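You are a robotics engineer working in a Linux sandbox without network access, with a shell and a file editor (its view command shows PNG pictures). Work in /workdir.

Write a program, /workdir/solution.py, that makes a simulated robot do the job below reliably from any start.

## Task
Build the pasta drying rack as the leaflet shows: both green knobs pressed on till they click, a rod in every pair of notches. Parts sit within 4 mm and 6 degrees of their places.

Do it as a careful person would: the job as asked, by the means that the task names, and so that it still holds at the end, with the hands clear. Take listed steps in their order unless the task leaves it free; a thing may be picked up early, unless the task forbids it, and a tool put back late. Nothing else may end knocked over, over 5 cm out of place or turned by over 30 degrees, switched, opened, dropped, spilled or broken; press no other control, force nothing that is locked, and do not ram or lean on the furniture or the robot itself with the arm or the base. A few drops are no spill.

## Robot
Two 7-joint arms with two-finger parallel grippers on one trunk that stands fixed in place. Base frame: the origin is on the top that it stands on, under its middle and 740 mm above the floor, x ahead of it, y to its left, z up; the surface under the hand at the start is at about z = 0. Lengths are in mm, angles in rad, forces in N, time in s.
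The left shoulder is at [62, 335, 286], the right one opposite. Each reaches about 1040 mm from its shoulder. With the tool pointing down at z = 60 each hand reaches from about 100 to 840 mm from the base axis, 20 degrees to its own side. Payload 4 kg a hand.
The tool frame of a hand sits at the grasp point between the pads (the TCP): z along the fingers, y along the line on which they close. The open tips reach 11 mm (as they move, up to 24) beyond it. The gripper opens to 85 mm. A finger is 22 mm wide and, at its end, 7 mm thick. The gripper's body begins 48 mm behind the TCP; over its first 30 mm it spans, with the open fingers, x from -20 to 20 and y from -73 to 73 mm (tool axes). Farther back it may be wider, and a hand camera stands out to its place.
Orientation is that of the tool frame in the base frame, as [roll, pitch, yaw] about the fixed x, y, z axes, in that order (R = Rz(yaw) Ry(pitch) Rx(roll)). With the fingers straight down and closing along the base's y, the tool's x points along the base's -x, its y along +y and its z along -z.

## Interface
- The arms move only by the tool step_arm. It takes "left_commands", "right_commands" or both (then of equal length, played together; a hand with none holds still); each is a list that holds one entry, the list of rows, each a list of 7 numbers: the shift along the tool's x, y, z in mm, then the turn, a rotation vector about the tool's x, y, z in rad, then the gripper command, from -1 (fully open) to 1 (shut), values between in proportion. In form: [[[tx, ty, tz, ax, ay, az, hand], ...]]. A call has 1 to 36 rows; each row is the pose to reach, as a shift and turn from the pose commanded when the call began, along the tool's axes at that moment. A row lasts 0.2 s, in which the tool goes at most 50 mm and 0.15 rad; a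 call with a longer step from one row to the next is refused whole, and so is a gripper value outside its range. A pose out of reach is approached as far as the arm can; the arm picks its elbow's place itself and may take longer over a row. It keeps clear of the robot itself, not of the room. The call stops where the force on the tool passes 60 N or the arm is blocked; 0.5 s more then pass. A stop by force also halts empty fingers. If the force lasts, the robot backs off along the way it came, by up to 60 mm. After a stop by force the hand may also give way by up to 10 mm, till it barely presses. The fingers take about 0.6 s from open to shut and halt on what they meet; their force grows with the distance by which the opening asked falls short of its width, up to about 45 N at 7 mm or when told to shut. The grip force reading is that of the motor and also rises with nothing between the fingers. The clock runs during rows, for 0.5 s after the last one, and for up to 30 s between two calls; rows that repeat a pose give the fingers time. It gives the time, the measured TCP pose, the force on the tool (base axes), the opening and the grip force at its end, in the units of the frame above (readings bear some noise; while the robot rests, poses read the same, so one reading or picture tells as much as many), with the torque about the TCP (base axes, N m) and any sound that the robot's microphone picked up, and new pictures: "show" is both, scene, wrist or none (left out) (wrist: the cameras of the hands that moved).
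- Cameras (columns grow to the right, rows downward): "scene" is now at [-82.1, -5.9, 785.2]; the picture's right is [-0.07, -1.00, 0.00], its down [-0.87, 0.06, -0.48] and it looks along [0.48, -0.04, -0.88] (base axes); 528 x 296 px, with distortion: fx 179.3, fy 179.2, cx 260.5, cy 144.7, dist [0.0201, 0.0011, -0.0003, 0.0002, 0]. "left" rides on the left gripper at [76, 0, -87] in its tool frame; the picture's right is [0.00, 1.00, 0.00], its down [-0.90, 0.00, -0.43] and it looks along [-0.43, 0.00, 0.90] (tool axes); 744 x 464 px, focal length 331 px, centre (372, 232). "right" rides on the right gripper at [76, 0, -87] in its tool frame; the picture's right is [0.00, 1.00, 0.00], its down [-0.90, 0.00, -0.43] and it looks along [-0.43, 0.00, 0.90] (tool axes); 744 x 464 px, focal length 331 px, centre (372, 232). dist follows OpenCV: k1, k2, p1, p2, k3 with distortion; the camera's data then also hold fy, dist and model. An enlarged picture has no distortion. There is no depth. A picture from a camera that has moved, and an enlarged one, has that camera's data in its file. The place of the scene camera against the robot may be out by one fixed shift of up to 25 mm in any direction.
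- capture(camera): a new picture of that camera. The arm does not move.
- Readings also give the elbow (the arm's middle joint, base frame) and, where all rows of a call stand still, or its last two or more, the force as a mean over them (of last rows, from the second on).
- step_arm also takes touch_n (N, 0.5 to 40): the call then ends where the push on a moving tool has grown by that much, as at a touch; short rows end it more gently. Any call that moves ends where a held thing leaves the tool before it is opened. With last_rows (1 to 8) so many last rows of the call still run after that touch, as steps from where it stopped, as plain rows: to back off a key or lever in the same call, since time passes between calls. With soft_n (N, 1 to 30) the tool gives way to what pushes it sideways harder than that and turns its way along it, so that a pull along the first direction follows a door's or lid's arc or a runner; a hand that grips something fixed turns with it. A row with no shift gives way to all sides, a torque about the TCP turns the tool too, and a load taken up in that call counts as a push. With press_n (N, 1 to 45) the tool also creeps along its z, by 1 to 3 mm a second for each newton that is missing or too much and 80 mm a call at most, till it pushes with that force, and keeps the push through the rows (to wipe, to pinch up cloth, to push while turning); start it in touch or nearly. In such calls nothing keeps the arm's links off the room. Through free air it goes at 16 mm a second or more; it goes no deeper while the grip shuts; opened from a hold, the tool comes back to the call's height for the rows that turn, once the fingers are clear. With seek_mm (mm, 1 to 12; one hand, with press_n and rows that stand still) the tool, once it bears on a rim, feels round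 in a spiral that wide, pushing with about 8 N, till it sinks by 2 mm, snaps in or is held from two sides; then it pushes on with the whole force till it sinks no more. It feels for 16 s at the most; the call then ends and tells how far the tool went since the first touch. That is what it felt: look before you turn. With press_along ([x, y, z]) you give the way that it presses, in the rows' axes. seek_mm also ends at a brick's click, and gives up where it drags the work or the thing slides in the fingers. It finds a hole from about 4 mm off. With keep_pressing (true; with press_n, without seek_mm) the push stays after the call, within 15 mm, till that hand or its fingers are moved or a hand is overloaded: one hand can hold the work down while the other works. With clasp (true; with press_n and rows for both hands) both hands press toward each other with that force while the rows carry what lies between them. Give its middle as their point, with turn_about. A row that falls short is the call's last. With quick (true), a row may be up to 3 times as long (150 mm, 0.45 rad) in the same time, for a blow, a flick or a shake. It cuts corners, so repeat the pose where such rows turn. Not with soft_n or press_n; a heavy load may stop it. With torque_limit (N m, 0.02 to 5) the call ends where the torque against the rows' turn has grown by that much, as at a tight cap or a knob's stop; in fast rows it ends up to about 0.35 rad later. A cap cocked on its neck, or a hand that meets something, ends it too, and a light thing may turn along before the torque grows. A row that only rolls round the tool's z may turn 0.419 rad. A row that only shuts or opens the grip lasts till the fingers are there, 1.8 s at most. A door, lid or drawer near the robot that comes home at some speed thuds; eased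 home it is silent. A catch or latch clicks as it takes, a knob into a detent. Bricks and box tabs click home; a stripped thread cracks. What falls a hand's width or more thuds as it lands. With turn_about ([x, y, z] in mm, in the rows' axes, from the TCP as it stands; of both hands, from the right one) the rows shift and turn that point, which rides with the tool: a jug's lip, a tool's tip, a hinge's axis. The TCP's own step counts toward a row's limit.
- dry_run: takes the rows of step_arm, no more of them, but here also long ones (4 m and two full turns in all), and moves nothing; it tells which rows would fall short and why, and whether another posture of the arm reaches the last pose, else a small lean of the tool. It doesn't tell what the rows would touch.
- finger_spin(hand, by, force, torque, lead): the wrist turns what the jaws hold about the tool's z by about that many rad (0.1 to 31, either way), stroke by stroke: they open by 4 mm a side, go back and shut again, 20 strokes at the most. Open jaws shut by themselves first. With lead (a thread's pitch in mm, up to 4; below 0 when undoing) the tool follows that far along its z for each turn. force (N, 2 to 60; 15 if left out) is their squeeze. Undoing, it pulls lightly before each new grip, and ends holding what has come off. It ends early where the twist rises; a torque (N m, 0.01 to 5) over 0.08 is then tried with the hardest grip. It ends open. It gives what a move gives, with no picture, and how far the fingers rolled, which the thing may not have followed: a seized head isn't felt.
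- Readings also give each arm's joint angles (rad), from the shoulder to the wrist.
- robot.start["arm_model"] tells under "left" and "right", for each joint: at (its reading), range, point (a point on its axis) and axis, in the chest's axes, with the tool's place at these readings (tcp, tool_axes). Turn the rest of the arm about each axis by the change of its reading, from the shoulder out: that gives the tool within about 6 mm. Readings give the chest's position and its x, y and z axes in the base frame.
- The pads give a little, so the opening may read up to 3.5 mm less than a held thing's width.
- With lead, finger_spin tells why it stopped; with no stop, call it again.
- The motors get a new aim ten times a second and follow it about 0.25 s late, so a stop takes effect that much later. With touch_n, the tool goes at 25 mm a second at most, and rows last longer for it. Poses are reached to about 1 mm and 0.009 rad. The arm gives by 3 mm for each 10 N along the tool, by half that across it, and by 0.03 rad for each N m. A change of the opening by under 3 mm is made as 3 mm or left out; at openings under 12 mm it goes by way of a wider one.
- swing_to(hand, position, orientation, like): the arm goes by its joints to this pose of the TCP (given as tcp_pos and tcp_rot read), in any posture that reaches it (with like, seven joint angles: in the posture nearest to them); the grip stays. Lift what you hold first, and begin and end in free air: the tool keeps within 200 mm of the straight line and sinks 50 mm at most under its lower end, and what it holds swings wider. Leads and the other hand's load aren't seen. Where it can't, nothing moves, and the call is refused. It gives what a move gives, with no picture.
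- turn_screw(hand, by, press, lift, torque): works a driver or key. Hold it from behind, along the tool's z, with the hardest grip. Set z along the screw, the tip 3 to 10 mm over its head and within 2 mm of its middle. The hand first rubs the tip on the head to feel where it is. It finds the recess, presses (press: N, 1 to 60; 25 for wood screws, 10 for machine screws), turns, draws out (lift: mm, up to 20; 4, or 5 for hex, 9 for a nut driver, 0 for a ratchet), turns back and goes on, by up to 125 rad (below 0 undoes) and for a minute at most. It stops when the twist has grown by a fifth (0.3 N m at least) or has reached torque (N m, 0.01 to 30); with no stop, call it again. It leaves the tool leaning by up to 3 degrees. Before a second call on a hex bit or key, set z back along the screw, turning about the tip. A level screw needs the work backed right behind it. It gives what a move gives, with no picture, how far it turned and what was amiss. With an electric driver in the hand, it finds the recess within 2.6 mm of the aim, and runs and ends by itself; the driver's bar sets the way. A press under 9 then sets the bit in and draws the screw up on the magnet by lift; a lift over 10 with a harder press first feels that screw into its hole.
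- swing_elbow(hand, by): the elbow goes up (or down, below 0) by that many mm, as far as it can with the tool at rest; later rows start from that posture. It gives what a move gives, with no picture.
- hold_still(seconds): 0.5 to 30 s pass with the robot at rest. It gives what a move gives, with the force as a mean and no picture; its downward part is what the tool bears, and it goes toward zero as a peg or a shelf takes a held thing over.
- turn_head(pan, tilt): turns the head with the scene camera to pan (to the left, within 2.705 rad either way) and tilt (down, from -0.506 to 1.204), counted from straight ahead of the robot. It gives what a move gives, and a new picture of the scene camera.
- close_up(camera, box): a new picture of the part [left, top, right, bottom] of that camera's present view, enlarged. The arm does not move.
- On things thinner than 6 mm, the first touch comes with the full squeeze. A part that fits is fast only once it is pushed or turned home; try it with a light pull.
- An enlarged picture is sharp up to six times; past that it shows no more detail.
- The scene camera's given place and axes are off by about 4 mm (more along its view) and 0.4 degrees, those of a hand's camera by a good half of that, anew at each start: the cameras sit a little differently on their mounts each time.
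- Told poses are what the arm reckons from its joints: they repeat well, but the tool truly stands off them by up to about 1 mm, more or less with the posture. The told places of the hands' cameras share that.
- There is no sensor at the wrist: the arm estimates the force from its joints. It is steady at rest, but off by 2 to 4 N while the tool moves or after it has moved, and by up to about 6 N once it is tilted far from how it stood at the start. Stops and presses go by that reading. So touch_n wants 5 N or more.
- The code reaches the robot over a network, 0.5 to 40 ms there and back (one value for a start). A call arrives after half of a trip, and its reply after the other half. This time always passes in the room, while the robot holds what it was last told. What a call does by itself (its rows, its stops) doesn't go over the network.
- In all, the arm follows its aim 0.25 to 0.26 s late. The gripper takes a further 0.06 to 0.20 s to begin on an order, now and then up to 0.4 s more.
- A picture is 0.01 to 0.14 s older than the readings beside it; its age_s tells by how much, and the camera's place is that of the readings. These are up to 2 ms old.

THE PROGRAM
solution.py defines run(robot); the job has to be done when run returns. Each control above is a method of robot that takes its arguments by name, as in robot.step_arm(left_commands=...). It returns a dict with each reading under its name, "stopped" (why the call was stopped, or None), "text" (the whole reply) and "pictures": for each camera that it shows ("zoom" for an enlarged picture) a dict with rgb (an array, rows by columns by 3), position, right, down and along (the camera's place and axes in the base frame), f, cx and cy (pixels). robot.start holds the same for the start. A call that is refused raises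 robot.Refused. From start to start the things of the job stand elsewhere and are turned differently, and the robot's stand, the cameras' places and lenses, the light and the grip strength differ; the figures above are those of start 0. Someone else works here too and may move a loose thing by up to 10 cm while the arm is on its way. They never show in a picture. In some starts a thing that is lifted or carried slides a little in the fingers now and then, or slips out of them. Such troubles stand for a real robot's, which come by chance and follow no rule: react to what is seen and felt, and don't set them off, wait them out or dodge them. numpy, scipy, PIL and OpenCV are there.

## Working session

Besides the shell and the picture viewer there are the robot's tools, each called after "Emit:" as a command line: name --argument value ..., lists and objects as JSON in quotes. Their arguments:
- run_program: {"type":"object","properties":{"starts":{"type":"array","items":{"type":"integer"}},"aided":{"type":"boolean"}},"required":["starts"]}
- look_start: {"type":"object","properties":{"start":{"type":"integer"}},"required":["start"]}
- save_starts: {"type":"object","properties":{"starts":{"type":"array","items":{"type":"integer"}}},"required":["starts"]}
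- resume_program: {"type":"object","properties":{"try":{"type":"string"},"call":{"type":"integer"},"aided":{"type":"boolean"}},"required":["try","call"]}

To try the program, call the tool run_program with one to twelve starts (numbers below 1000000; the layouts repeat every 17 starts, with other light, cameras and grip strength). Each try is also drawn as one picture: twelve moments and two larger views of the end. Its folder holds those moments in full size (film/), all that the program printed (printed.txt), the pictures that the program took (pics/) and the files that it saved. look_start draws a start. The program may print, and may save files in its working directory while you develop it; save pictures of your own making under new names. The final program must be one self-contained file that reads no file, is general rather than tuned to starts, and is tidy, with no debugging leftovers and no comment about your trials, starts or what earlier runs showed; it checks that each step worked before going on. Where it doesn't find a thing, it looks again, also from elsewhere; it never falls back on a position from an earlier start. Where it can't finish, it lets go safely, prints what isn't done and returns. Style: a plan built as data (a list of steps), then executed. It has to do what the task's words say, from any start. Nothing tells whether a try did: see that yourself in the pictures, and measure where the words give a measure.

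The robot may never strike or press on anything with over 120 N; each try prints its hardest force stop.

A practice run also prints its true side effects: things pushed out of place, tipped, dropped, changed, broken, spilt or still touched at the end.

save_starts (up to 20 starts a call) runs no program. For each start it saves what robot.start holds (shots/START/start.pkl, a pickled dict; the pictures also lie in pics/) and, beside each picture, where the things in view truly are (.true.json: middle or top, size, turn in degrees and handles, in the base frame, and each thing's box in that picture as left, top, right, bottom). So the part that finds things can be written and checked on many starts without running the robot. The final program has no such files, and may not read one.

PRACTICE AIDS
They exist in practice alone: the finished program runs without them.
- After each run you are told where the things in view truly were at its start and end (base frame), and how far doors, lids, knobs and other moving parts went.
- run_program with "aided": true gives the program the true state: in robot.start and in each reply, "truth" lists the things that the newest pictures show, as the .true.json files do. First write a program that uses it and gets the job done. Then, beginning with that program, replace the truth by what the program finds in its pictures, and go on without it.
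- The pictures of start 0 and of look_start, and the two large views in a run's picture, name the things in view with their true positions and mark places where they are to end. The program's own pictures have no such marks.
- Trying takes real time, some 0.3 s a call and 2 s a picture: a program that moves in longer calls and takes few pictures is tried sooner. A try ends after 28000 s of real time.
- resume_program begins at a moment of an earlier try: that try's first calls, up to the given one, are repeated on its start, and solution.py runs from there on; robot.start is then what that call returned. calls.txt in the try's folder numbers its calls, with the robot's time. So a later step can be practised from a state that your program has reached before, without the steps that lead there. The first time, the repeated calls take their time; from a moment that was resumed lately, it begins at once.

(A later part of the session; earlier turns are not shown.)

```bash
cd /workdir && cat src/b_shapes.py src/e_search.py
```

```text
# ----------------------------------------------------------------------------
# The kit: sizes of the parts and their shapes
# ----------------------------------------------------------------------------

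SLAB_TOP, SOCKET_TOP, POST_SPAN = 22.0, 52.0, 105.0
SHOULDER, TENON_TOP, PIN_TOP = 200.0, 225.5, 249.3
ARM_HEIGHT, NOTCH_FLOOR, BAR_HEIGHT, KNOB_HEIGHT = 26.0, 16.0, 12.0, 26.0
NOTCHES = (-110.0, -75.0, -40.0, 40.0, 75.0, 110.0)
ROD_RADIUS, BOARD_TOP = 6.0, 8.0
KNOB_TILT = 1.42  # of a knob that lies on its side


def corners_of(low, high):
    return np.array(list(itertools.product(*zip(low, high))), float)


def box_distance(points, low, high):
    x, y, z = (np.abs(points - (low + high) / 2) - (high - low) / 2).T
    outside = np.sqrt(np.maximum(x, 0) ** 2 + np.maximum(y, 0) ** 2 + np.maximum(z, 0) ** 2)
    return outside + np.minimum(np.maximum(np.maximum(x, y), z), 0)


class Shape:
    """A thing in its own frame: convex pieces, and the sharp edges by which it is recognised."""

    def __init__(self, colour=None):
        self.colour = colour
        self.hulls = []
        self.planes = []
        self.boxes = np.zeros((0, 2, 3))
        self.edges = np.zeros((0, 2, 3))
        self.rounds = []
        self.parts = [self]

    def joined(self, other):
        """A shape of two materials."""
        both = Shape()
        both.parts, both.boxes = [self, other], np.r_[self.boxes, other.boxes]
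        both.hulls, both.planes = self.hulls + other.hulls, self.planes + other.planes
        return both

    def piece(self, vertices):
        vertices = np.asarray(vertices, float)
        self.hulls.append(vertices)
        self.planes.append(np.unique(np.round(ConvexHull(vertices).equations, 4), axis=0))
        self.boxes = np.r_[self.boxes, [[vertices.min(axis=0), vertices.max(axis=0)]]]
        return self

    def loop(self, points):
        points = np.asarray(points, float)
        self.edges = np.r_[self.edges, np.stack([points, np.roll(points, -1, axis=0)], axis=1)]
        return self

    def line(self, start, end):
        self.edges = np.r_[self.edges, [[start, end]]]
        return self

    def block(self, low, high, edges=True):
        corners = corners_of(low, high)
        for i, j in itertools.combinations(range(8), 2):
            if edges and i ^ j in (1, 2, 4):
                self.line(corners[i], corners[j])
        return self.piece(corners)

    def square(self, x, z, side, y=0.0):
        return self.loop([(x + a * side / 2, y + b * side / 2, z) for a, b in ((1, 1), (-1, 1), (-1, -1), (1, -1))])

    def circle(self, x, z, radius):
        return self.loop(self._rings([(radius, z)], 16) + [x, 0, 0])

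    def lathe(self, profile, frame=np.eye(4)):
        """A convex piece turned about the frame's z, from (radius, height) pairs."""
        self.rounds.append(apply(frame, self._rings(profile, 48)))
        return self.piece(apply(frame, self._rings(profile, 20)))

    def slab(self, low, high, radius):
        """A block with rounded edges, of whose outline only the upper edges count: its sides lie in shadow."""
        bulge = radius * unit([v for v in itertools.product((-1, -0.41, 0, 0.41, 1), repeat=3) if np.abs(v).max() == 1])
        surface = (corners_of(np.add(low, radius), np.subtract(high, radius))[:, None] + bulge).reshape(-1, 3)
        self.rounds.append(surface[surface[:, 2] > high[2] - 1.01 * radius])
        self.piece(corners_of(low, high))
        self.planes[-1] = np.array([[*n, 0.15 - (surface @ n).max()] for n in unit(
            [v for v in itertools.product((-1, 0, 1), repeat=3) if any(v)])])
        return self

    @staticmethod
    def _rings(profile, count):
        angles = np.arange(count) * 2 * np.pi / count
        return np.array([(r * np.cos(a), r * np.sin(a), z) for r, z in profile for a in angles])

    @property
    def bounds(self):
        return self.boxes[:, 0].min(axis=0), self.boxes[:, 1].max(axis=0)

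    def blocks(self, starts, end, grow=0.0):
        """Whether the segments from the starts to the end pass through the shape, grown by that much."""
        hit = np.zeros(len(starts), bool)
        for planes in self.planes:
            near = starts @ planes[:, :3].T + planes[:, 3] - grow
            far = planes[:, :3] @ end + planes[:, 3] - grow
            with np.errstate(divide="ignore", invalid="ignore"):
                share = near / (near - far)
            enter = np.where(near > 0, np.where(far < 0, share, 2.0), 0.0).max(axis=1)
            leave = np.where((near <= 0) & (far > 0), share, 1.0).min(axis=1)
            hit |= enter < leave
        return hit

    def distance(self, points):
        """The signed distance from the points to the boxes round the pieces."""
        distance = box_distance(points, *self.bounds)
        near = np.flatnonzero(distance < 90)
        if len(self.boxes) > 1 and len(near):
            distance[near] = np.min([box_distance(points[near], *box) for box in self.boxes], axis=0)
        return distance


def base_shape():
    sockets = Shape("brass")
    for x in (-POST_SPAN, POST_SPAN):
        for side in (-1, 1):
            sockets.block((x + side * 12.7, -16, SLAB_TOP), (x + side * 16, 16, SOCKET_TOP), edges=False)
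            sockets.block((x - 16, side * 12.7, SLAB_TOP), (x + 16, side * 16, SOCKET_TOP), edges=False)
            for other in (-1, 1):
                sockets.line((x + side * 16, other * 16, SLAB_TOP), (x + side * 16, other * 16, SOCKET_TOP))
        for z, side in ((SOCKET_TOP, 32.1), (SOCKET_TOP, 25.6), (SLAB_TOP, 32.1)):
            sockets.square(x, z, side)
    return Shape("marble").slab((-135, -65, 0), (135, 65, SLAB_TOP), 2.5).joined(sockets)


def post_shape():
    wood = Shape("walnut").block((-12, -12, 1.5), (12, 12, SHOULDER)).block((-6, -6, SHOULDER), (6, 6, TENON_TOP - 1.5))
    for half, z, narrow_z in ((12, 1.5, 0), (6, TENON_TOP - 1.5, TENON_TOP)):
        wood.piece(np.r_[corners_of((-half, -half, z), (half, half, z)),
                         corners_of((1.5 - half, 1.5 - half, narrow_z), (half - 1.5, half - 1.5, narrow_z))])
        wood.square(0, narrow_z, 2 * half - 3)
    pin = Shape("brass").lathe([(4, TENON_TOP), (4, PIN_TOP - 0.8), (3.2, PIN_TOP)])
    return wood.joined(pin.circle(0, PIN_TOP - 0.8, 4).circle(0, PIN_TOP, 3.2))


def arm_shape():
    shape = Shape("walnut").block((-128, -11, 0), (128, 11, NOTCH_FLOOR), edges=False)
    profile = [(-128, 0), (-128, ARM_HEIGHT)]
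    for x in NOTCHES:
        flank = [(7.9, ARM_HEIGHT), (6.4, ARM_HEIGHT - 2.2), (6.4, NOTCH_FLOOR)]
        profile += [(x - dx, z) for dx, z in flank] + [(x + dx, z) for dx, z in flank[::-1]]
    profile += [(128, ARM_HEIGHT), (128, 0)]
    for y in (-11, 11):
        shape.loop([(x, y, z) for x, z in profile])
    for x, z in profile:
        if z != ARM_HEIGHT - 2.2:
            shape.line((x, -11, z), (x, 11, z))
    for tooth in [profile[:5]] + [profile[k:k + 6] for k in range(5, 35, 6)] + [profile[-5:]]:
        shape.piece([(x, y, z) for x, z in tooth for y in (-11, 11)])
    return shape.square(0, ARM_HEIGHT, 13.2).square(0, 0, 13.2)


def bar_shape():
    shape = Shape("walnut").block((-120, -11, 0), (120, 11, BAR_HEIGHT))
    for x, z in itertools.product((-POST_SPAN, POST_SPAN), (0, BAR_HEIGHT)):
        shape.circle(x, z, 4.75)
    return shape


def knob_shape():
    head = [(8.5 + 4 * np.cos(a), middle + side * 4 * np.sin(a))
            for middle, side in ((17, -1), (KNOB_HEIGHT - 4, 1)) for a in np.linspace(0, np.pi / 2, 5)]
    return Shape("green").lathe([(8.5, 0), (9, 0.5), (9, 13)]).lathe(head).circle(0, 0, 4.3)


def rod_shape():
    return Shape("beech").lathe([(5, -135), (ROD_RADIUS, -134), (ROD_RADIUS, 134), (5, 135)], spin(Y, np.pi / 2))


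def fingertip(width):
    """How far the finger tips reach beyond the TCP at this opening."""
    return 24.0 + 57.15 * (np.sqrt(1 - (width / 114.3 - 0.103) ** 2) - 0.9947)


def gripper_shape(width):
    """The fingers and the palm in the tool frame, as far as they can hide things from the camera."""
    shape, half, tip = Shape(), width / 2, fingertip(width)
    for side in (-1, 1):
        outlines = [
            (11, [(half, tip), (half + 7, tip), (half + 7, tip - 38), (half, tip - 38)]),
            (8, [(half + 7, tip - 6), (half + 14, tip - 6), (half + 14, tip - 46), (half + 7, tip - 46)]),
            (15, [(half + 8, tip - 40), (half + 32, tip - 43), (73, -72), (45, -85)]),
            (20, [(half, tip - 39), (half + 14, tip - 44), (22, -85), (6, -85)]),
        ]
        for depth, outline in outlines:
            shape.piece([(x, side * y, z) for y, z in outline for x in (-depth, depth)])
    return shape.block((-20, -24, -90), (20, 24, -48), edges=False)


SHAPES = {"base": base_shape(), "post": post_shape(), "arm": arm_shape(), "bar": bar_shape(),
          "knob": knob_shape(), "rod": rod_shape(),
          "leaflet": Shape("marble").block((-210, 0, -2), (210, 305, 0)),
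          "holder": Shape().block((-19, -19, 0), (19, 19, 18)),
          "unseen": Shape().block((170, -1000, 0), (1000, 1000, 275)),
          "wall": Shape().block((690, -1500, 0), (1500, 1500, 1500))}


@dataclass(eq=False)
class Thing:
    """A thing and where it is believed to be."""
    kind: str
    pose: np.ndarray

    @property
    def shape(self):
        return SHAPES[self.kind]

    @property
    def middle(self):
        return apply(self.pose, np.mean(self.shape.bounds, axis=0))

    @property
    def axis(self):
        """The direction of its greatest length."""
        return self.pose[:3, np.ptp(self.shape.bounds, axis=0).argmax()]

    @property
    def is_long(self):
        return np.ptp(self.shape.bounds, axis=0).max() > 100

    @property
    def is_lying(self):
        return self.is_long and abs(self.axis[2]) < 0.7

    @property
    def heading(self):
        return float(np.arctan2(self.axis[1], self.axis[0]))

    @property
    def bottom(self):
        return apply(self.pose, np.concatenate(self.shape.hulls))[:, 2].min()
# ----------------------------------------------------------------------------
# Finding things anywhere on the table
# ----------------------------------------------------------------------------

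CELL = 2.5
TABLE_AREA = np.array([(-80.0, -780.0), (660.0, 780.0)])
QUARTER = np.pi / 2
RACK_TOP = SLAB_TOP + SHOULDER + ARM_HEIGHT
LOW_FLOORS = {"base": [0], "post": [5], "arm": [5], "bar": [5], "knob": [4], "rod": [20, 4]}
HIGH_FLOORS = {"post": [24], "arm": [24, RACK_TOP], "bar": [24, RACK_TOP], "knob": [24, RACK_TOP + 6], "rod": [34, RACK_TOP - 5]}


@dataclass(eq=False)
class Rest:
    """One way for a thing to lie, how likely it is, and the turns about the vertical that its footprint leaves open."""
    kind: str
    turn: np.ndarray
    odds: float = 1.0
    headings: tuple = (0.0,)

    def placed(self, x, y, floor, heading):
        """The thing's pose with its middle over the point and its lowest point on the floor."""
        shape = SHAPES[self.kind]
        middle = apply(self.turn, np.mean(shape.parts[0].bounds, axis=0))
        bottom = apply(self.turn, np.concatenate(shape.hulls))[:, 2].min()
        return shift(x, y, floor) @ spin(Z, heading) @ shift(-middle[0], -middle[1], -bottom) @ self.turn

    @property
    def size(self):
        return np.ptp(apply(self.turn, np.concatenate(SHAPES[self.kind].parts[0].hulls)), axis=0)


BOTH_WAYS = (0.0, np.pi)
RESTS = [Rest("base", np.eye(4)),
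         Rest("post", np.eye(4), 1.0, (0.0, 0.52, 1.05)),
         Rest("post", spin(Y, QUARTER), 0.75, BOTH_WAYS),
         Rest("arm", np.eye(4)),
         Rest("arm", spin(X, QUARTER), 0.75, BOTH_WAYS),
         Rest("arm", spin(X, np.pi), 0.75),
         Rest("arm", spin(Y, QUARTER), 0.5, tuple(np.arange(12) * np.pi / 6)),
         Rest("bar", np.eye(4)),
         Rest("bar", spin(X, QUARTER), 0.6),
         Rest("knob", np.eye(4)),
         Rest("knob", spin(Y, KNOB_TILT), 0.9, tuple(np.arange(10) * np.pi / 5)),
         Rest("knob", spin(X, np.pi), 0.8),
         Rest("rod", np.eye(4))]


class Overview:
    """Pictures of an area, laid together as if seen from straight above. The known things are left out."""

    def __init__(self, views, known=(), area=TABLE_AREA):
        self.views, self.known, self.origin = views, known, area[0]
        self.size = tuple(((area[1] - area[0]) / CELL).astype(int))
        self.open = [view.unhidden(known) for view in views]
        self.votes = {}

    def slice(self, colour, height):
        """From -1 to 1 for each cell: whether the pictures show this colour where it would be at this height."""
        if colour not in self.votes:
            self.votes[colour] = [np.dstack([(2 * view.like(colour) - 1) * mask, mask]).astype(np.float32)
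                                  for view, mask in zip(self.views, self.open)]
        total = 0
        for view, votes in zip(self.views, self.votes[colour]):
            plane = inverse(view.camera)[:3] @ np.array([[CELL, 0, self.origin[0]], [0, CELL, self.origin[1]], [0, 0, height], [0, 0, 1]])
            lens = np.array([[view.focal, 0, view.centre[0]], [0, view.focal, view.centre[1]], [0, 0, 1]])
            total = total + cv2.warpPerspective(votes, lens @ plane, self.size, flags=cv2.INTER_LINEAR | cv2.WARP_INVERSE_MAP)
        return total[..., 0] / (total[..., 1] + 0.3)

    def patches(self, colour, heights, length, width, count):
        """The likeliest places (x, y, heading) of patches of this colour and size that stand out from their surroundings."""
        votes = np.mean([self.slice(colour, height) for height in heights], axis=0)
        reach = int(np.hypot(length, width) / 2 / CELL) + 7
        dy, dx = np.mgrid[-reach:reach + 1, -reach:reach + 1] * CELL
        headings = np.arange(0, np.pi, 0.05 if length > 2 * width else 4)
        scores = []
        for heading in headings:
            along, across = dx * np.cos(heading) + dy * np.sin(heading), dy * np.cos(heading) - dx * np.sin(heading)
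            outside = np.maximum(np.abs(along) - length / 2, np.abs(across) - width / 2)
            inner, ring = ramp(-outside, 0, CELL), (outside > 4) & (outside < 12)
            kernel = inner / inner.sum() - 0.5 * ring / ring.sum()
            scores.append(cv2.filter2D(votes, -1, kernel.astype(np.float32), borderType=cv2.BORDER_CONSTANT))
        best, heading = np.max(scores, axis=0), headings[np.argmax(scores, axis=0)]
        found = []
        while len(found) < count and best.max() > 0.25:
            row, column = np.unravel_index(best.argmax(), best.shape)
            found.append((*(self.origin + CELL * np.array([column, row])), heading[row, column]))
            blank = ((float(column), float(row)), (1.3 * length / CELL, (width + 22) / CELL), float(np.degrees(heading[row, column])))
            cv2.fillConvexPoly(best, cv2.boxPoints(blank).astype(np.int32), 0)
        return found

    def sticks(self, colour, length, count):
        """The likeliest middles and directions of sticks of this colour and length that lean or hang."""
        corner, cell = np.r_[self.origin, 0], np.array([CELL, CELL, 8])
        volume = np.dstack([self.slice(colour, height).T for height in np.arange(40) * cell[2]])
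        solid = corner + cell * np.argwhere(volume > 0.5)
        solid = solid[solid[:, 2] > 35]
        if not len(solid):
            return []
        ends = solid[np.random.default_rng(0).integers(len(solid), size=(2, 100000))]
        ends = ends[:, np.abs(np.linalg.norm(ends[1] - ends[0], axis=1) / length - 0.65) < 0.3]
        middles, axes = ends.mean(axis=0), unit(ends[1] - ends[0])
        lines = middles[:, None] + axes[:, None] * np.linspace(-0.45, 0.45, 15)[:, None] * length

        def votes(points):
            return map_coordinates(volume, np.moveaxis((points - corner) / cell, -1, 0), order=1, cval=-1).mean(axis=1)

        aside = 22 * unit(np.cross(axes, Z))[:, None]
        scores = votes(lines) - 0.25 * (votes(lines + aside) + votes(lines - aside))
        found = []
        while len(found) < count and scores.max(initial=0) > 0.5:
            best = scores.argmax()
            found.append((middles[best], axes[best]))
            scores[np.linalg.norm(np.cross(middles - middles[best], axes[best]), axis=1) < 20] = 0
        return found


def best_views(views, shape, place, others=(), count=4):
    """The views that show most of the shape."""
    worth = [sum(len(t.points) for t in trace(view, shape, place, others)) for view in views]
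    return [views[k] for k in np.argsort(worth)[::-1][:count] if worth[k] > 10]


def same_thing(a, b):
    """Whether two things of one material take up much the same room."""
    if a.shape.parts[0].colour != b.shape.parts[0].colour:
        return False
    near = cdist(*(apply(thing.pose, part_spheres(thing.shape)[:, :3]) * [1, 1, 0.5] for thing in (a, b))) < 17
    return max(near.any(axis=0).mean(), near.any(axis=1).mean()) > 0.5


def strongest(fits):
    return max(fits, key=lambda result: result.evidence)


def fit_sliding(thing, views, sigma, reach, others=(), frame=None, span=0):
    """Fits a thing and, if it is long, tries it up to span along its length too: little but its ends shows such a move."""
    result = fit(thing.shape, thing.pose, views, sigma, reach, others, frame)
    if not thing.is_long or not span:
        return result
    axis = Thing(thing.kind, result.pose).axis
    slid = strongest(judge(thing.shape, shift(*axis * distance) @ result.pose, views, others)
                     for distance in np.arange(-span, span + 1, 6) if distance)
    slid = fit(thing.shape, slid.pose, views, sigma, 5, others, frame)
    return strongest([result, slid]) if slid.missed < result.missed - 5 else result


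def fit_resting(thing, views, others, span=0):
    """Fits a thing that stands or lies on something, keeping it level but for the slope of a long one."""
    frame = shift(*thing.middle) @ spin(Z, thing.heading)
    sigma = [6, 6, 2.5, 0.002, 0.03, 0.08] if thing.is_lying else [6, 6, 2.5, 0.002, 0.002, 0.3]
    return fit_sliding(thing, views, sigma, 9, others, frame, span)


def fit_leaning(thing, views, others, reach):
    """Fits a long thing that may be tilted and rolled, as where it leans on something."""
    return fit_sliding(thing, views, [6, 6, 6, 0.05, 0.06, 0.06], reach, others, frame_along(thing.middle, thing.axis), 48)


def is_notched(rod, views, others):
    """Whether what looks like a rod is light and dark by turns, as are the strips that the rods lie on."""
    points, steps = apply(rod.pose, np.outer(np.linspace(-120, 120, 61), X)), [0.0]
    for view in views:
        seen = view.sees(points, others)
        steps += list(np.diff(tints(view.sample(view.project(points)[None]))[0, seen, 2]))
    return np.median(np.abs(steps)) > 0.04


@dataclass
class Sighting:
    """A fit of a kind of thing, and how likely it is to lie like that."""
    kind: str
    odds: float
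    fit: Fit


def resting(overview, wanted, floors, odds=1.0):
    """Sightings of each wanted kind, in each way it can lie, wherever there is a patch of its colour and size."""
    for rest in (rest for rest in RESTS if rest.kind in wanted):
        shape, (length, width, height) = SHAPES[rest.kind], rest.size
        for floor in floors[rest.kind]:
            heights = floor + height * np.array([0.25, 0.5, 0.75] if height > 50 else [0.6])
            for x, y, heading in overview.patches(shape.parts[0].colour, heights, length, width, wanted[rest.kind] + 3):
                starts = [Thing(rest.kind, rest.placed(x, y, floor, heading + turn)) for turn in rest.headings]
                views = best_views(overview.views, shape, starts[0].pose, overview.known)
                for start in starts if views else ():
                    yield Sighting(rest.kind, odds * rest.odds, fit_resting(start, views, overview.known))


def leaning(overview, wanted, odds):
    """Sightings of each long kind that is wanted, wherever there is a slanting stick of its colour and length."""
    for kind in wanted:
        shape, rests = SHAPES[kind], [rest for rest in RESTS if rest.kind == kind and rest.size[0] > 100]
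        for middle, axis in overview.sticks(shape.parts[0].colour, rests[0].size[0], wanted[kind] + 1) if rests else ():
            for rest, turn in ((rest, turn) for rest in rests for turn in rest.headings):
                start = Thing(kind, frame_along(middle, axis) @ rest.placed(0, 0, -rest.size[2] / 2, turn))
                views = best_views(overview.views, shape, start.pose, overview.known)
                yield Sighting(kind, odds * rest.odds, fit_leaning(start, views, overview.known, 9))


def likeliest(sightings, wanted, overview, doubted):
    """The things, up to so many of each kind, that are best borne out. A place counts less each time it was doubted."""
    merit = {}
    for sighting in sorted(sightings, key=lambda sighting: -sighting.odds * sighting.fit.evidence):
        thing, result = Thing(sighting.kind, sighting.fit.pose), sighting.fit
        if result.support < 0.55 or result.fill < 0.3 or any(same_thing(thing, other) for other in [*overview.known, *merit]):
            continue
        if thing.kind != "rod" or not is_notched(thing, overview.views, overview.known):
            merit[thing] = result.support + 0.5 * sighting.odds - 0.3 * sum(same_thing(thing, other) for other in doubted)
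            DEBUG('sight', thing, result, merit[thing])
    ranked = sorted(merit, key=merit.get, reverse=True)
    return [thing for kind, count in wanted.items() for thing in [t for t in ranked if t.kind == kind][:count]]


def find_leaflet(views):
    """The leaflet, which leans back from a long white strip on the table; None if it isn't seen."""
    shape, fits = SHAPES["leaflet"], [Fit(None)]
    for x, y, heading in Overview(views).patches("marble", [3], 420, 14, 4):
        away = heading + (np.pi if x * np.sin(heading) - y * np.cos(heading) > 0 else 0)
        foot = shift(x, y) @ spin(Z, away) @ shift(y=-6)
        fits.append(fit(shape, foot @ spin(X, np.pi / 3), views, [15, 8, 1, 0.02, 0.002, 0.04], 14, frame=foot))
    best = strongest(fits)
    DEBUG('fit', 'leaflet', best)
    return Thing("leaflet", best.pose) if best.support > 0.4 else None


def first_base(cameras, views):
    """The base, with the cameras calibrated on it; None if it isn't seen."""
    before = [camera.correction for camera in cameras]
    for sighting in sorted(resting(Overview(views), {"base": 1}, LOW_FLOORS), key=lambda sighting: -sighting.fit.evidence)[:2]:
        base = Thing("base", sighting.fit.pose)
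        calibrate(cameras, views, base, ())
        verdict = judge(base.shape, base.pose, views)
        DEBUG('fit', 'base', verdict)
        if verdict.support > 0.6:
            return base
        for camera, correction in zip(cameras, before):
            camera.correction = correction
    return None
```

```bash
cd /workdir && cat src/d_vision.py; cat dev/build.py; cat dev/sub.py
```

```text
# ----------------------------------------------------------------------------
# Pictures, colours and the fitting of shapes to pictures
# ----------------------------------------------------------------------------

CAMERA_MOUNT = pose((76, 0, -87), np.array([[0, -0.902, -0.4317], [1, 0, 0], [0, -0.4317, 0.902]]))
SPACING = 4.0


def ramp(values, low, high):
    return np.clip((values - low) / (high - low), 0, 1)


def tints(rgb):
    """Redness, yellowness and brightness, on a log scale."""
    log = np.log(np.asarray(rgb, np.float32) + 4)
    return np.stack([log[..., 0] - log[..., 1], log[..., 1] - log[..., 2], log.mean(axis=-1)], axis=-1)


def table_tint(rgb):
    """The tint of the bare table top, which is the commonest bright, yellowish colour in view."""
    values = tints(cv2.GaussianBlur(rgb[:300], (0, 0), 1.5)[::3, ::3]).reshape(-1, 3)
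    values = values[values[:, 2] > np.percentile(values[:, 2], 40)]
    centre = np.array([0.16, 0.27, np.median(values[:, 2])])
    for radius in (0.16, 0.12, 0.09, 0.07):
        near = np.linalg.norm(values[:, :2] - centre[:2], axis=1) < radius
        if near.sum() > 50:
            centre = np.median(values[near], axis=0)
    return centre


def likeness(colour, tint):
    """How much tints, taken relative to the table's, look like a material (0 to 1)."""
    red, yellow, light = np.moveaxis(tint, -1, 0)
    if colour == "walnut":
        return ramp(red - 0.6 * np.maximum(yellow, 0), 0.0, 0.09) * ramp(-light, 0.15, 0.4) * ramp(-yellow, -0.35, -0.2)
    if colour == "green":
        return ramp(-red, 0.24, 0.4) * ramp(yellow, -0.2, -0.05)
    if colour == "brass":
        return ramp(yellow - np.maximum(red, 0), 0.22, 0.42) * ramp(red, -0.25, -0.12)
    if colour == "marble":
        return ramp(-yellow, 0.05, 0.12) * ramp(light, -0.3, -0.05)
    if colour == "beech":
        return ramp(yellow + red, 0.05, 0.17) * ramp(yellow - 0.7 * red, -0.02, 0.05) * ramp(-yellow, -0.6, -0.45)
    return ramp(-np.hypot(red, yellow), -0.14, -0.08) * ramp(light, -0.6, -0.4)


@dataclass(eq=False)
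class Camera:
    """A hand camera: the table's tint in its pictures, and how it sits off its told pose."""
    table: np.ndarray
    correction: np.ndarray = field(default_factory=lambda: np.eye(4))


class View:
    """A picture of a hand camera, with the camera's and the tool's pose in the base frame."""

    def __init__(self, picture, width, source):
        axes = np.array([picture["right"], picture["down"], picture["along"]], float).T
        self.told = pose(picture["position"], Rotation.from_matrix(axes).as_matrix())
        self.tool = self.told @ inverse(CAMERA_MOUNT)
        self.source = source
        self.focal = float(picture["f"])
        self.coarseness = np.sqrt(self.focal / 331)
        self.centre = np.array([picture["cx"], picture["cy"]], float) - 0.5
        self.image = cv2.GaussianBlur(np.asarray(picture["rgb"], np.float32), (0, 0), 0.7)
        self.size = np.array(self.image.shape[1::-1])
        self.gripper = gripper_shape(width)
        DEBUG('view', self, width)
        self.load = []
        self.table = np.r_[source.table[:2], table_brightness(picture["rgb"], source.table)]

    @property
    def camera(self):
        return self.told @ self.source.correction

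    def project(self, points):
        return project(self, apply(inverse(self.camera), points))

    def depth(self, points):
        return apply(inverse(self.camera), points)[..., 2]

    def inside(self, pixels, margin=3):
        return ((pixels >= margin) & (pixels <= self.size - 1 - margin)).all(axis=-1)

    def sample(self, pixels):
        grid = np.asarray(pixels, np.float32)
        return cv2.remap(self.image, grid[..., 0], grid[..., 1], cv2.INTER_LINEAR, borderMode=cv2.BORDER_REPLICATE)

    def like(self, colour, rgb=None):
        return likeness(colour, tints(self.image if rgb is None else rgb) - self.table)

    def sees(self, points, others=()):
        """Whether the points are in the picture and hidden neither by the fingers nor by other things."""
        seen = self.inside(self.project(points)) & (self.depth(points) > 20)
        for shape, place, grow in [(self.gripper, self.tool, 1.2)] + [(o.shape, o.pose, 0.3) for o in [*self.load, *others]]:
            if seen.any():
                back = inverse(place)
                seen[seen] = ~shape.blocks(apply(back, points[seen]), apply(back, self.camera[:3, 3]), grow)
        return seen

    def unhidden(self, things=()):
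        """A mask of the picture that leaves out the fingers and the things."""
        mask = np.ones(self.image.shape[:2], np.uint8)
        for shape, place in [(self.gripper, self.tool)] + [(thing.shape, thing.pose) for thing in [*self.load, *things]]:
            for corners in (apply(place, hull) for hull in shape.hulls):
                if self.depth(corners).min() > 5:
                    cv2.fillConvexPoly(mask, cv2.convexHull(np.int32(self.project(corners))), 0)
        return cv2.erode(mask, np.ones((5, 5), np.uint8))


def project(view, local):
    return view.centre + view.focal * local[..., :2] / np.maximum(local[..., 2:], 1.0)


@dataclass
class Trace:
    """Points on the visible edges of one material in one view, and the picture's edges near each."""
    view: View
    colour: str
    points: np.ndarray
    pixels: np.ndarray
    normals: np.ndarray
    outline: np.ndarray
    scale: np.ndarray
    offsets: np.ndarray = None
    strengths: np.ndarray = None


def trace(view, shape, place, others=()):
    """Where the shape's edges should appear, a Trace for each material. On an outline the normals point outward."""
    to_camera = inverse(view.camera) @ place
    back = inverse(to_camera)
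    tracks = []
    for part in shape.parts:
        edges = [part.edges]
        for vertices in part.rounds:
            hull = cv2.convexHull(np.float32(project(view, apply(to_camera, vertices))), returnPoints=False)[:, 0]
            edges.append(np.stack([vertices[hull], vertices[np.roll(hull, -1)]], axis=1))
        edges = np.concatenate(edges)
        counts = np.maximum(np.linalg.norm(edges[:, 1] - edges[:, 0], axis=1) / 0.4, 1).astype(int)
        which = np.repeat(np.arange(len(edges)), counts)
        step = ((edges[:, 1] - edges[:, 0]) / counts[:, None])[which]
        points = edges[which, 0] + step * (np.arange(len(which)) - (np.cumsum(counts) - counts)[which] + 0.5)[:, None]
        local = apply(to_camera, points)
        pixels = project(view, local)
        along = project(view, apply(to_camera, points + step)) - pixels
        run = np.cumsum(np.minimum(np.linalg.norm(along, axis=1), 50)) // (SPACING * view.coarseness)
        keep = np.flatnonzero((np.diff(run, prepend=0) > 0) & view.inside(pixels) & (local[:, 2] > 20))
        keep = keep[~shape.blocks(points[keep], back[:3, 3], -0.15)]
        keep = keep[view.sees(apply(place, points[keep]), others)]
        if len(keep) < 3:
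            continue
        pixels, scale = pixels[keep], view.focal / local[keep, 2]
        normals = unit(along[keep] @ [[0, 1], [-1, 0]])
        covered = []
        for side in (-1, 1):
            probe = pixels + side * normals * np.maximum(1.0, 0.4 * scale)[:, None]
            rays = np.c_[(probe - view.centre) / view.focal, np.ones(len(probe))] * 3000
            covered.append(part.blocks(apply(back, rays), back[:3, 3]))
        normals[covered[1] & ~covered[0]] *= -1
        outline = covered[0] != covered[1]
        shown = outline | (which[keep] < len(part.edges))
        if shown.any():
            tracks.append(Trace(view, part.colour, *(a[shown] for a in (points[keep], pixels, normals, outline, scale))))
    return tracks


def match(track, reach):
    """Notes the strongest edges of the picture within reach (mm) across each traced point."""
    view = track.view
    span = np.clip(reach * track.scale, 2.5, 50.0)[:, None]
    offsets = np.arange(-np.ceil(span.max()) - 2, np.ceil(span.max()) + 2.1, 0.5)
    grid = track.pixels[:, None] + offsets[None, :, None] * track.normals[:, None]
    sideways = (track.normals @ [[0, 1], [-1, 0]])[:, None] * view.coarseness
    profile = sum(view.sample(grid + k * sideways) for k in (-1.2, 0, 1.2)) / 3
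    slope = np.linalg.norm(profile[:, 5:-3] - profile[:, 3:-5], axis=2)
    contrast = slope / (np.linalg.norm(profile[:, 4:-4], axis=2) + 40)
    like = view.like(track.colour, profile)
    border = np.maximum(like[:, :-8] - like[:, 8:], -0.3)
    offsets = offsets[4:-4]
    before, after = np.roll(slope, 1, axis=1), np.roll(slope, -1, axis=1)
    peak = (slope >= before) & (slope > after) & (np.abs(offsets) < span) & view.inside(grid[:, 4:-4], 1)
    strength = peak * ramp(contrast, 0.012, 0.06) * (1 + np.minimum(contrast, 0.3)) * np.where(
        track.outline[:, None], 0.3 + 0.7 * border, 0.35)
    fine = np.clip(0.5 * (before - after) / np.minimum(before - 2 * slope + after, -1e-6), -1, 1)
    best = np.argsort(-strength, axis=1)[:, :5]
    track.offsets = np.take_along_axis(offsets + 0.5 * fine, best, axis=1)
    track.strengths = np.take_along_axis(strength, best, axis=1)
    return track


def settle(tracks, frames_of, values, sigma, reach, starts=1):
    """The values (prior: zero, within sigma) that best lay the tracks on the pictures' edges, and their spread.

    frames_of(values) gives each track's camera-from-shape pose. The search is begun at so many
    starts, spread over the reach, so that it isn't caught by a neighbouring parallel edge.
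    """
    def across(guess):
        return np.concatenate([((project(t.view, apply(frame, t.points)) - t.pixels) * t.normals).sum(axis=1)
                               for t, frame in zip(tracks, frames_of(guess))])

    jac = np.stack([(across(values + step) - across(values - step)) / 0.002 for step in np.diag(sigma * 0.001)], axis=1)
    offsets, strengths, scale = (np.concatenate([getattr(t, name) for t in tracks]).astype(np.float32)
                                 for name in ("offsets", "strengths", "scale"))
    offsets -= across(values)[:, None]
    noise = np.concatenate([np.full(len(t.points), 0.45 * t.view.coarseness) for t in tracks])
    share = np.concatenate([np.full(len(t.points), (1 + len(t.points) / 30) ** -0.5) for t in tracks])
    outer = (jac[:, :, None] * jac[:, None]).reshape(len(jac), -1)
    eye, here = np.eye(len(values)), values / sigma
    modes = np.linalg.eigh(jac.T @ jac)[1]
    extent = np.minimum(1.0, 0.6 * reach / np.percentile(np.abs(jac @ modes) / scale[:, None] + 1e-9, 98, axis=0))
    changes = (np.random.default_rng(0).normal(size=(starts, len(values))) * extent) @ modes.T
    changes[0] = 0
    for factor in (0.45, 0.3, 0.2, 0.13, 0.08, 0.05, 0.05):
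        width = np.maximum(factor * reach * scale, 1.3 * noise).astype(np.float32)
        miss = offsets - (changes @ jac.T).astype(np.float32)[..., None]
        pull = strengths / (1 + (miss / width[:, None]) ** 2) ** 2
        nearest = pull.argmax(axis=2)
        pull = pull.max(axis=2) * share
        weight = pull / noise**2
        normal = (weight @ outer).reshape(-1, *eye.shape) + eye
        wanted = offsets[np.arange(len(offsets)), nearest]
        changes = np.linalg.solve(normal, ((weight * wanted) @ jac - here)[..., None])[..., 0]
    best = np.argmax(pull.sum(axis=1) - 0.5 * ((here + changes) ** 2).sum(axis=1))
    return values + changes[best] * sigma, sigma * np.sqrt(np.diag(np.linalg.inv(normal[best])))


def search_rounds(reach):
    """The reach (mm) and the number of starts of each round of a fit."""
    rounds = []
    while reach > 1.6:
        rounds.append((reach, 60))
        reach /= 2.2
    return rounds + [(1.5, 12), (0.8, 1)]


@dataclass
class Fit:
    """A fitted pose. found, missed: mm of its edges that the pictures show and lack. length: of its outline alone.
    support: the share of the outline that is found. fill: how much the colour inside is the part's own.
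    """
    pose: np.ndarray
    spread: np.ndarray = None
    found: float = 0.0
    missed: float = 0.0
    length: float = 0.0
    support: float = 0.0
    fill: float = 0.0

    @property
    def evidence(self):
        return self.found - 0.8 * self.missed

    @property
    def good(self):
        return self.length > 20 and self.support + 0.3 * self.fill > 0.84


def fit(shape, start, views, sigma, reach, others=(), frame=None):
    """Fits the shape's pose to the views. sigma: how far it may shift and turn in the frame (default: at its middle)."""
    if frame is None:
        frame = start @ shift(*np.mean(shape.bounds, axis=0))
    sigma, inner = np.asarray(sigma, float), inverse(frame) @ start
    values, spread = np.zeros(6), sigma

    def placed(guess):
        return frame @ pose(guess[:3], guess[3:]) @ inner

    for width, starts in search_rounds(reach):
        tracks = [match(t, width) for view in views for t in trace(view, shape, placed(values), others)]
        if not tracks:
            return Fit(start, sigma)
        backs = [inverse(t.view.camera) for t in tracks]
        values, spread = settle(tracks, lambda guess: np.array(backs) @ placed(guess), values, sigma, width, starts)
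    return judge(shape, placed(values), views, others, spread)


def judge(shape, place, views, others=(), spread=None):
    """How well the views bear out that the shape is at this place."""
    columns = []
    for track in [match(t, 0.8) for view in views for t in trace(view, shape, place, others)]:
        near = np.abs(track.offsets) < np.maximum(1.1, 0.6 * track.scale)[:, None]
        inward = track.pixels - track.normals * np.maximum(2.0, 1.2 * track.scale)[:, None]
        columns.append(np.c_[(near & (track.strengths > 0.08)).any(axis=1), track.outline,
                             SPACING * track.view.coarseness / track.scale,
                             track.view.like(track.colour, track.view.sample(inward[None]))[0]])
    if not columns or not np.concatenate(columns)[:, 1].any():
        return Fit(place, spread)
    hits, outline, lengths, fills = np.concatenate(columns).T
    outline = outline > 0
    return Fit(place, spread, lengths @ hits, lengths @ (1 - hits), lengths[outline].sum(), hits[outline].mean(), fills[outline].mean())


def table_brightness(rgb, table):
    """The table's brightness in this picture, whose exposure is its own."""
    values = tints(cv2.GaussianBlur(rgb, (0, 0), 1.5)[::4, ::4]).reshape(-1, 3)
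    bare = (np.linalg.norm(values[:, :2] - table[:2], axis=1) < 0.07) & (values[:, 2] > table[2] - 0.6)
    return float(np.median(values[bare, 2])) if bare.mean() > 0.03 else table[2]


def exposure_step(view, zoomed, box):
    """How much brighter an enlarged picture is than the part of the view that it shows."""
    left, top, right, bottom = np.round(box).astype(int)
    return float(tints(zoomed.image[::4, ::4])[..., 2].mean() - tints(view.image[top:bottom, left:right])[..., 2].mean())


def calibrate(cameras, views, base, others):
    """Corrects the cameras' poses, and the base's, so that all views agree on the base."""
    sigma = np.r_[5, 5, 0.3, 0.001, 0.001, 0.03, np.tile([2, 2, 2.5, 0.004, 0.004, 0.004], len(cameras))]
    level = shift(*base.pose[:2, 3]) @ spin(Z, yaw_of(base.pose))
    values = np.r_[np.zeros(6), np.ravel([[*c.correction[:3, 3], *turn_of(c.correction)] for c in cameras])]

    def poses(guess):
        change, *corrections = (pose(six[:3], six[3:]) for six in guess.reshape(-1, 6))
        return level @ change, dict(zip(cameras, corrections))

    def frames_of(guess):
        place, corrections = poses(guess)
        return [inverse(t.view.told @ corrections[t.view.source]) @ place for t in tracks]

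    places = [fit(base.shape, level, [view], [5, 5, 3, 0.003, 0.003, 0.02], 9, others).pose for view in views]
    for reach, width in ((1.2, 12), (1.2, 4), (1.5, 1.5), (0.8, 0.8)):
        tracks = [match(t, reach) for view, place in zip(views, places) for t in trace(view, base.shape, place, others)]
        values = settle(tracks, frames_of, values, sigma, width)[0]
        base.pose, corrections = poses(values)
        places = places if width > 4 else [base.pose] * len(views)
        for camera in cameras:
            camera.correction = corrections[camera]
import glob,sys,re
parts=[open(f).read().strip('\n') for f in sorted(glob.glob('/workdir/src/[a-z]_*.py'))]
s='\n\n\n'.join(parts)+'\n'
if 'final' in sys.argv: s=''.join(l for l in s.splitlines(True) if not l.lstrip().startswith('DEBUG('))
else: s+='\n\n'+open('/workdir/dev/debug.py').read()+''.join(open(a).read() for a in sys.argv[1:])
compile(s,'solution.py','exec'); open('/workdir/solution.py','w').write(s); print(len(s.splitlines()),'lines')
def sub(path,old,new):
    path='/workdir/'+path; s=open(path).read(); assert s.count(old)==1,(path,old,s.count(old)); open(path,'w').write(s.replace(old,new))
def between(path,start,end,new):
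    path='/workdir/'+path; s=open(path).read(); a=s.index(start); b=s.index(end,a) if end else len(s); open(path,'w').write(s[:a]+new+s[b:])
```

```bash
cd /workdir && cp -r src src_bak_023 && grep -n "spread" src/*.py dev/debug.py dev/*.py | grep -v "^src_bak" | head -40; cat dev/debug.py
```

```text
src/d_vision.py:193:    """The values (prior: zero, within sigma) that best lay the tracks on the pictures' edges, and their spread.
src/d_vision.py:196:    starts, spread over the reach, so that it isn't caught by a neighbouring parallel edge.
src/d_vision.py:243:    spread: np.ndarray = None
src/d_vision.py:264:    values, spread = np.zeros(6), sigma
src/d_vision.py:274:        values, spread = settle(tracks, lambda guess: np.array(backs) @ placed(guess), values, sigma, width, starts)
src/d_vision.py:275:    return judge(shape, placed(values), views, others, spread)
src/d_vision.py:278:def judge(shape, place, views, others=(), spread=None):
src/d_vision.py:288:        return Fit(place, spread)
src/d_vision.py:291:    return Fit(place, spread, lengths @ hits, lengths @ (1 - hits), lengths[outline].sum(), hits[outline].mean(), fills[outline].mean())
dev/debug.py:27:            s=f'#{n} moved {_show(inverse(th.pose)@f.pose)} spread {f.spread[:3] if f.spread is not None else None}'
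dev/debug.py:27:            s=f'#{n} moved {_show(inverse(th.pose)@f.pose)} spread {f.spread[:3] if f.spread is not None else None}'
dev/exp_common.py:10:def showfit(f): return f'{show(f.pose)} sup {f.support:.2f} ev {f.evidence:.0f} fill {f.fill:.2f} len {f.length:.0f} spread {f.spread}'
dev/lib.py:13:def showfit(f): return f'{show(f.pose)} sup {f.support:.2f} ev {f.evidence:.0f} fill {f.fill:.2f} len {f.length:.0f} spread {f.spread}'
import pickle,time,traceback
np.set_printoptions(precision=2,suppress=True,linewidth=220)
_S={'t':0,'n':0,'log':open('log.txt','w'),'trouble':[],'b':None}
def _log(*a): print(f"[{_S['t']:6.1f}]",*a,file=_S['log'],flush=True)
def _show(T): return f'{np.round(T[:3,3],1)} rpy{np.round(np.degrees(Rotation.from_matrix(T[:3,:3]).as_euler("xyz")),1)}'
def _fit(f): return 'NONE' if f.pose is None else f'{_show(f.pose)} sup {f.support:.2f} fill {f.fill:.2f} found {f.found:.0f} miss {f.missed:.0f} len {f.length:.0f}'
def _overlay(view,thing,others):
    im=np.clip(view.image[:,:,::-1],0,255).astype('u1').copy()
    for tr in trace(view,thing.shape,thing.pose,others):
        for p,o in zip(tr.pixels,tr.outline): cv2.circle(im,(int(p[0]*16),int(p[1]*16)),16,(0,255,0) if o else (255,255,0),-1,shift=4)
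    return im
def _slim(v):
    d=dict(v.__dict__); d['image']=None; d['gripper']=None; d['source']=(v.source.table,v.source.correction); d['load']=[(t.kind,t.pose) for t in v.load]; return d
def _dump(b):
    hands=[dict(opening=h.opening,held=b.things.index(h.held) if h.held in b.things else None,grip=h.grip,grasp=dict(h.grasp.__dict__) if h.held else None) for h in b.hands]
    pickle.dump(dict(t=_S['t'],hands=hands,things=[(t.kind,t.pose) for t in b.things],built={k:b.things.index(v) for k,v in b.built.items() if v in b.things},cams=[(h.camera.table,h.camera.correction) for h in b.hands],readings={k:v for k,v in b.hands[0].readings.items() if k!='pictures'}),open(f'state_{int(_S["t"]):04d}.pkl','wb'))
def DEBUG(tag,*a):
    if tag=='reply':
        h,r=a; _S['t']=r['time']
        extra=[l[:260] for l in r['text'].split('\n') if l and not l.startswith(('left_','right_','time','chest','head','left joints','right joints','stops so far'))]
        if extra: _log('   reply',h.name,_show(h.pose),'w',h.width,'F',h.force,extra)
    elif tag=='view': a[0].width=a[1]
    elif tag=='fit':
        name,f=a[:2]; s=''
        if len(a)>2:
            th,views,others=a[2:5]; _S['n']+=1; n=_S['n']
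            s=f'#{n} moved {_show(inverse(th.pose)@f.pose)} spread {f.spread[:3] if f.spread is not None else None}'
            if len(a)>5: s+=' grip '+_show(inverse(a[5])@f.pose)
            ims=[_overlay(v,Thing(th.kind,f.pose),others) for v in views[:6]] or [np.zeros((8,8,3),'u1')]
            if len(ims)>1:
                ims=[cv2.resize(i,(744,464)) for i in ims]; ims+=[ims[0]*0]*(len(ims)%2); ims=[np.vstack([np.hstack(ims[i:i+2]) for i in range(0,len(ims),2)])]
            cv2.imwrite(f'o{n:03d}.jpg',ims[0],[1,85])
            pickle.dump((name,th.kind,th.pose,f.pose,[_slim(v) for v in views],[(o.kind,o.pose) for o in others]),open(f'o{n:03d}.pkl','wb'))
        _log('  fit',name,_fit(f),s)
    elif tag=='sight': _log('  sight',a[0].kind,_fit(a[1]),f'merit {a[2]:.2f}')
    elif tag=='things': _log('things',[(t.kind,t.middle.round().astype(int).tolist()) for t in a[0].things],'missing',a[0].missing(),'built',list(a[0].built))
    elif tag=='cameras':
        b=a[0].built['base']; _log('cameras',[np.r_[h.camera.correction[:3,3],turn_of(h.camera.correction)*1000].round(1).tolist() for h in a[0].hands],_show(b.pose),[round(judge(b.shape,b.pose,[v],a[0].around(b)).support,2) for v in a[1][len(a[0].views):]])
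    elif tag=='route':
        if len(a[1])>2: _log('   route',a[0].name,a[0].arm.forward(a[1])[0][:,:3,3].round().tolist())
    elif tag=='choice':
        c=a[0]; _log(f'  choice {c.hand.name} cost {c.cost:.1f} thing {c.thing.middle.round()} grasp {c.grasp.point} lean {c.grasp.lean} tool {_show(c.path[-2])} setdown {c.rest is not None} q {c.joints}')
    elif tag=='insert':
        step,h,seat,short=a; _log(f'  insert {step.name} short {short:.1f} rel {_show(inverse(seat)@h.pose@h.grip)} F {h.force}')
    elif tag=='setdown': _log('  setdown',_show(a[1]))
    elif tag=='step':
        _log('STEP',a[0].name,f'cpu {time.process_time():.0f}'); _dump(a[1])
    elif tag=='trouble':
        _log('TROUBLE',repr(a[0]),[f'{f.name}:{f.lineno}' for f in traceback.extract_tb(a[0].__traceback__)][1:]); _S['trouble'].append(a[0]); _dump(a[1])
        if len(_S['trouble'])>=_CUT[0] or _S['t']>_CUT[1]: raise _Cut
    else: _log(tag,*a)
class _Cut(Exception): pass
_CUT=[7,1700]
_run=run
def run(robot):
    try: _run(robot)
    except _Cut: print('cut off')
    except Exception: _log(traceback.format_exc()); raise
    _log('END cpu',time.process_time())
```

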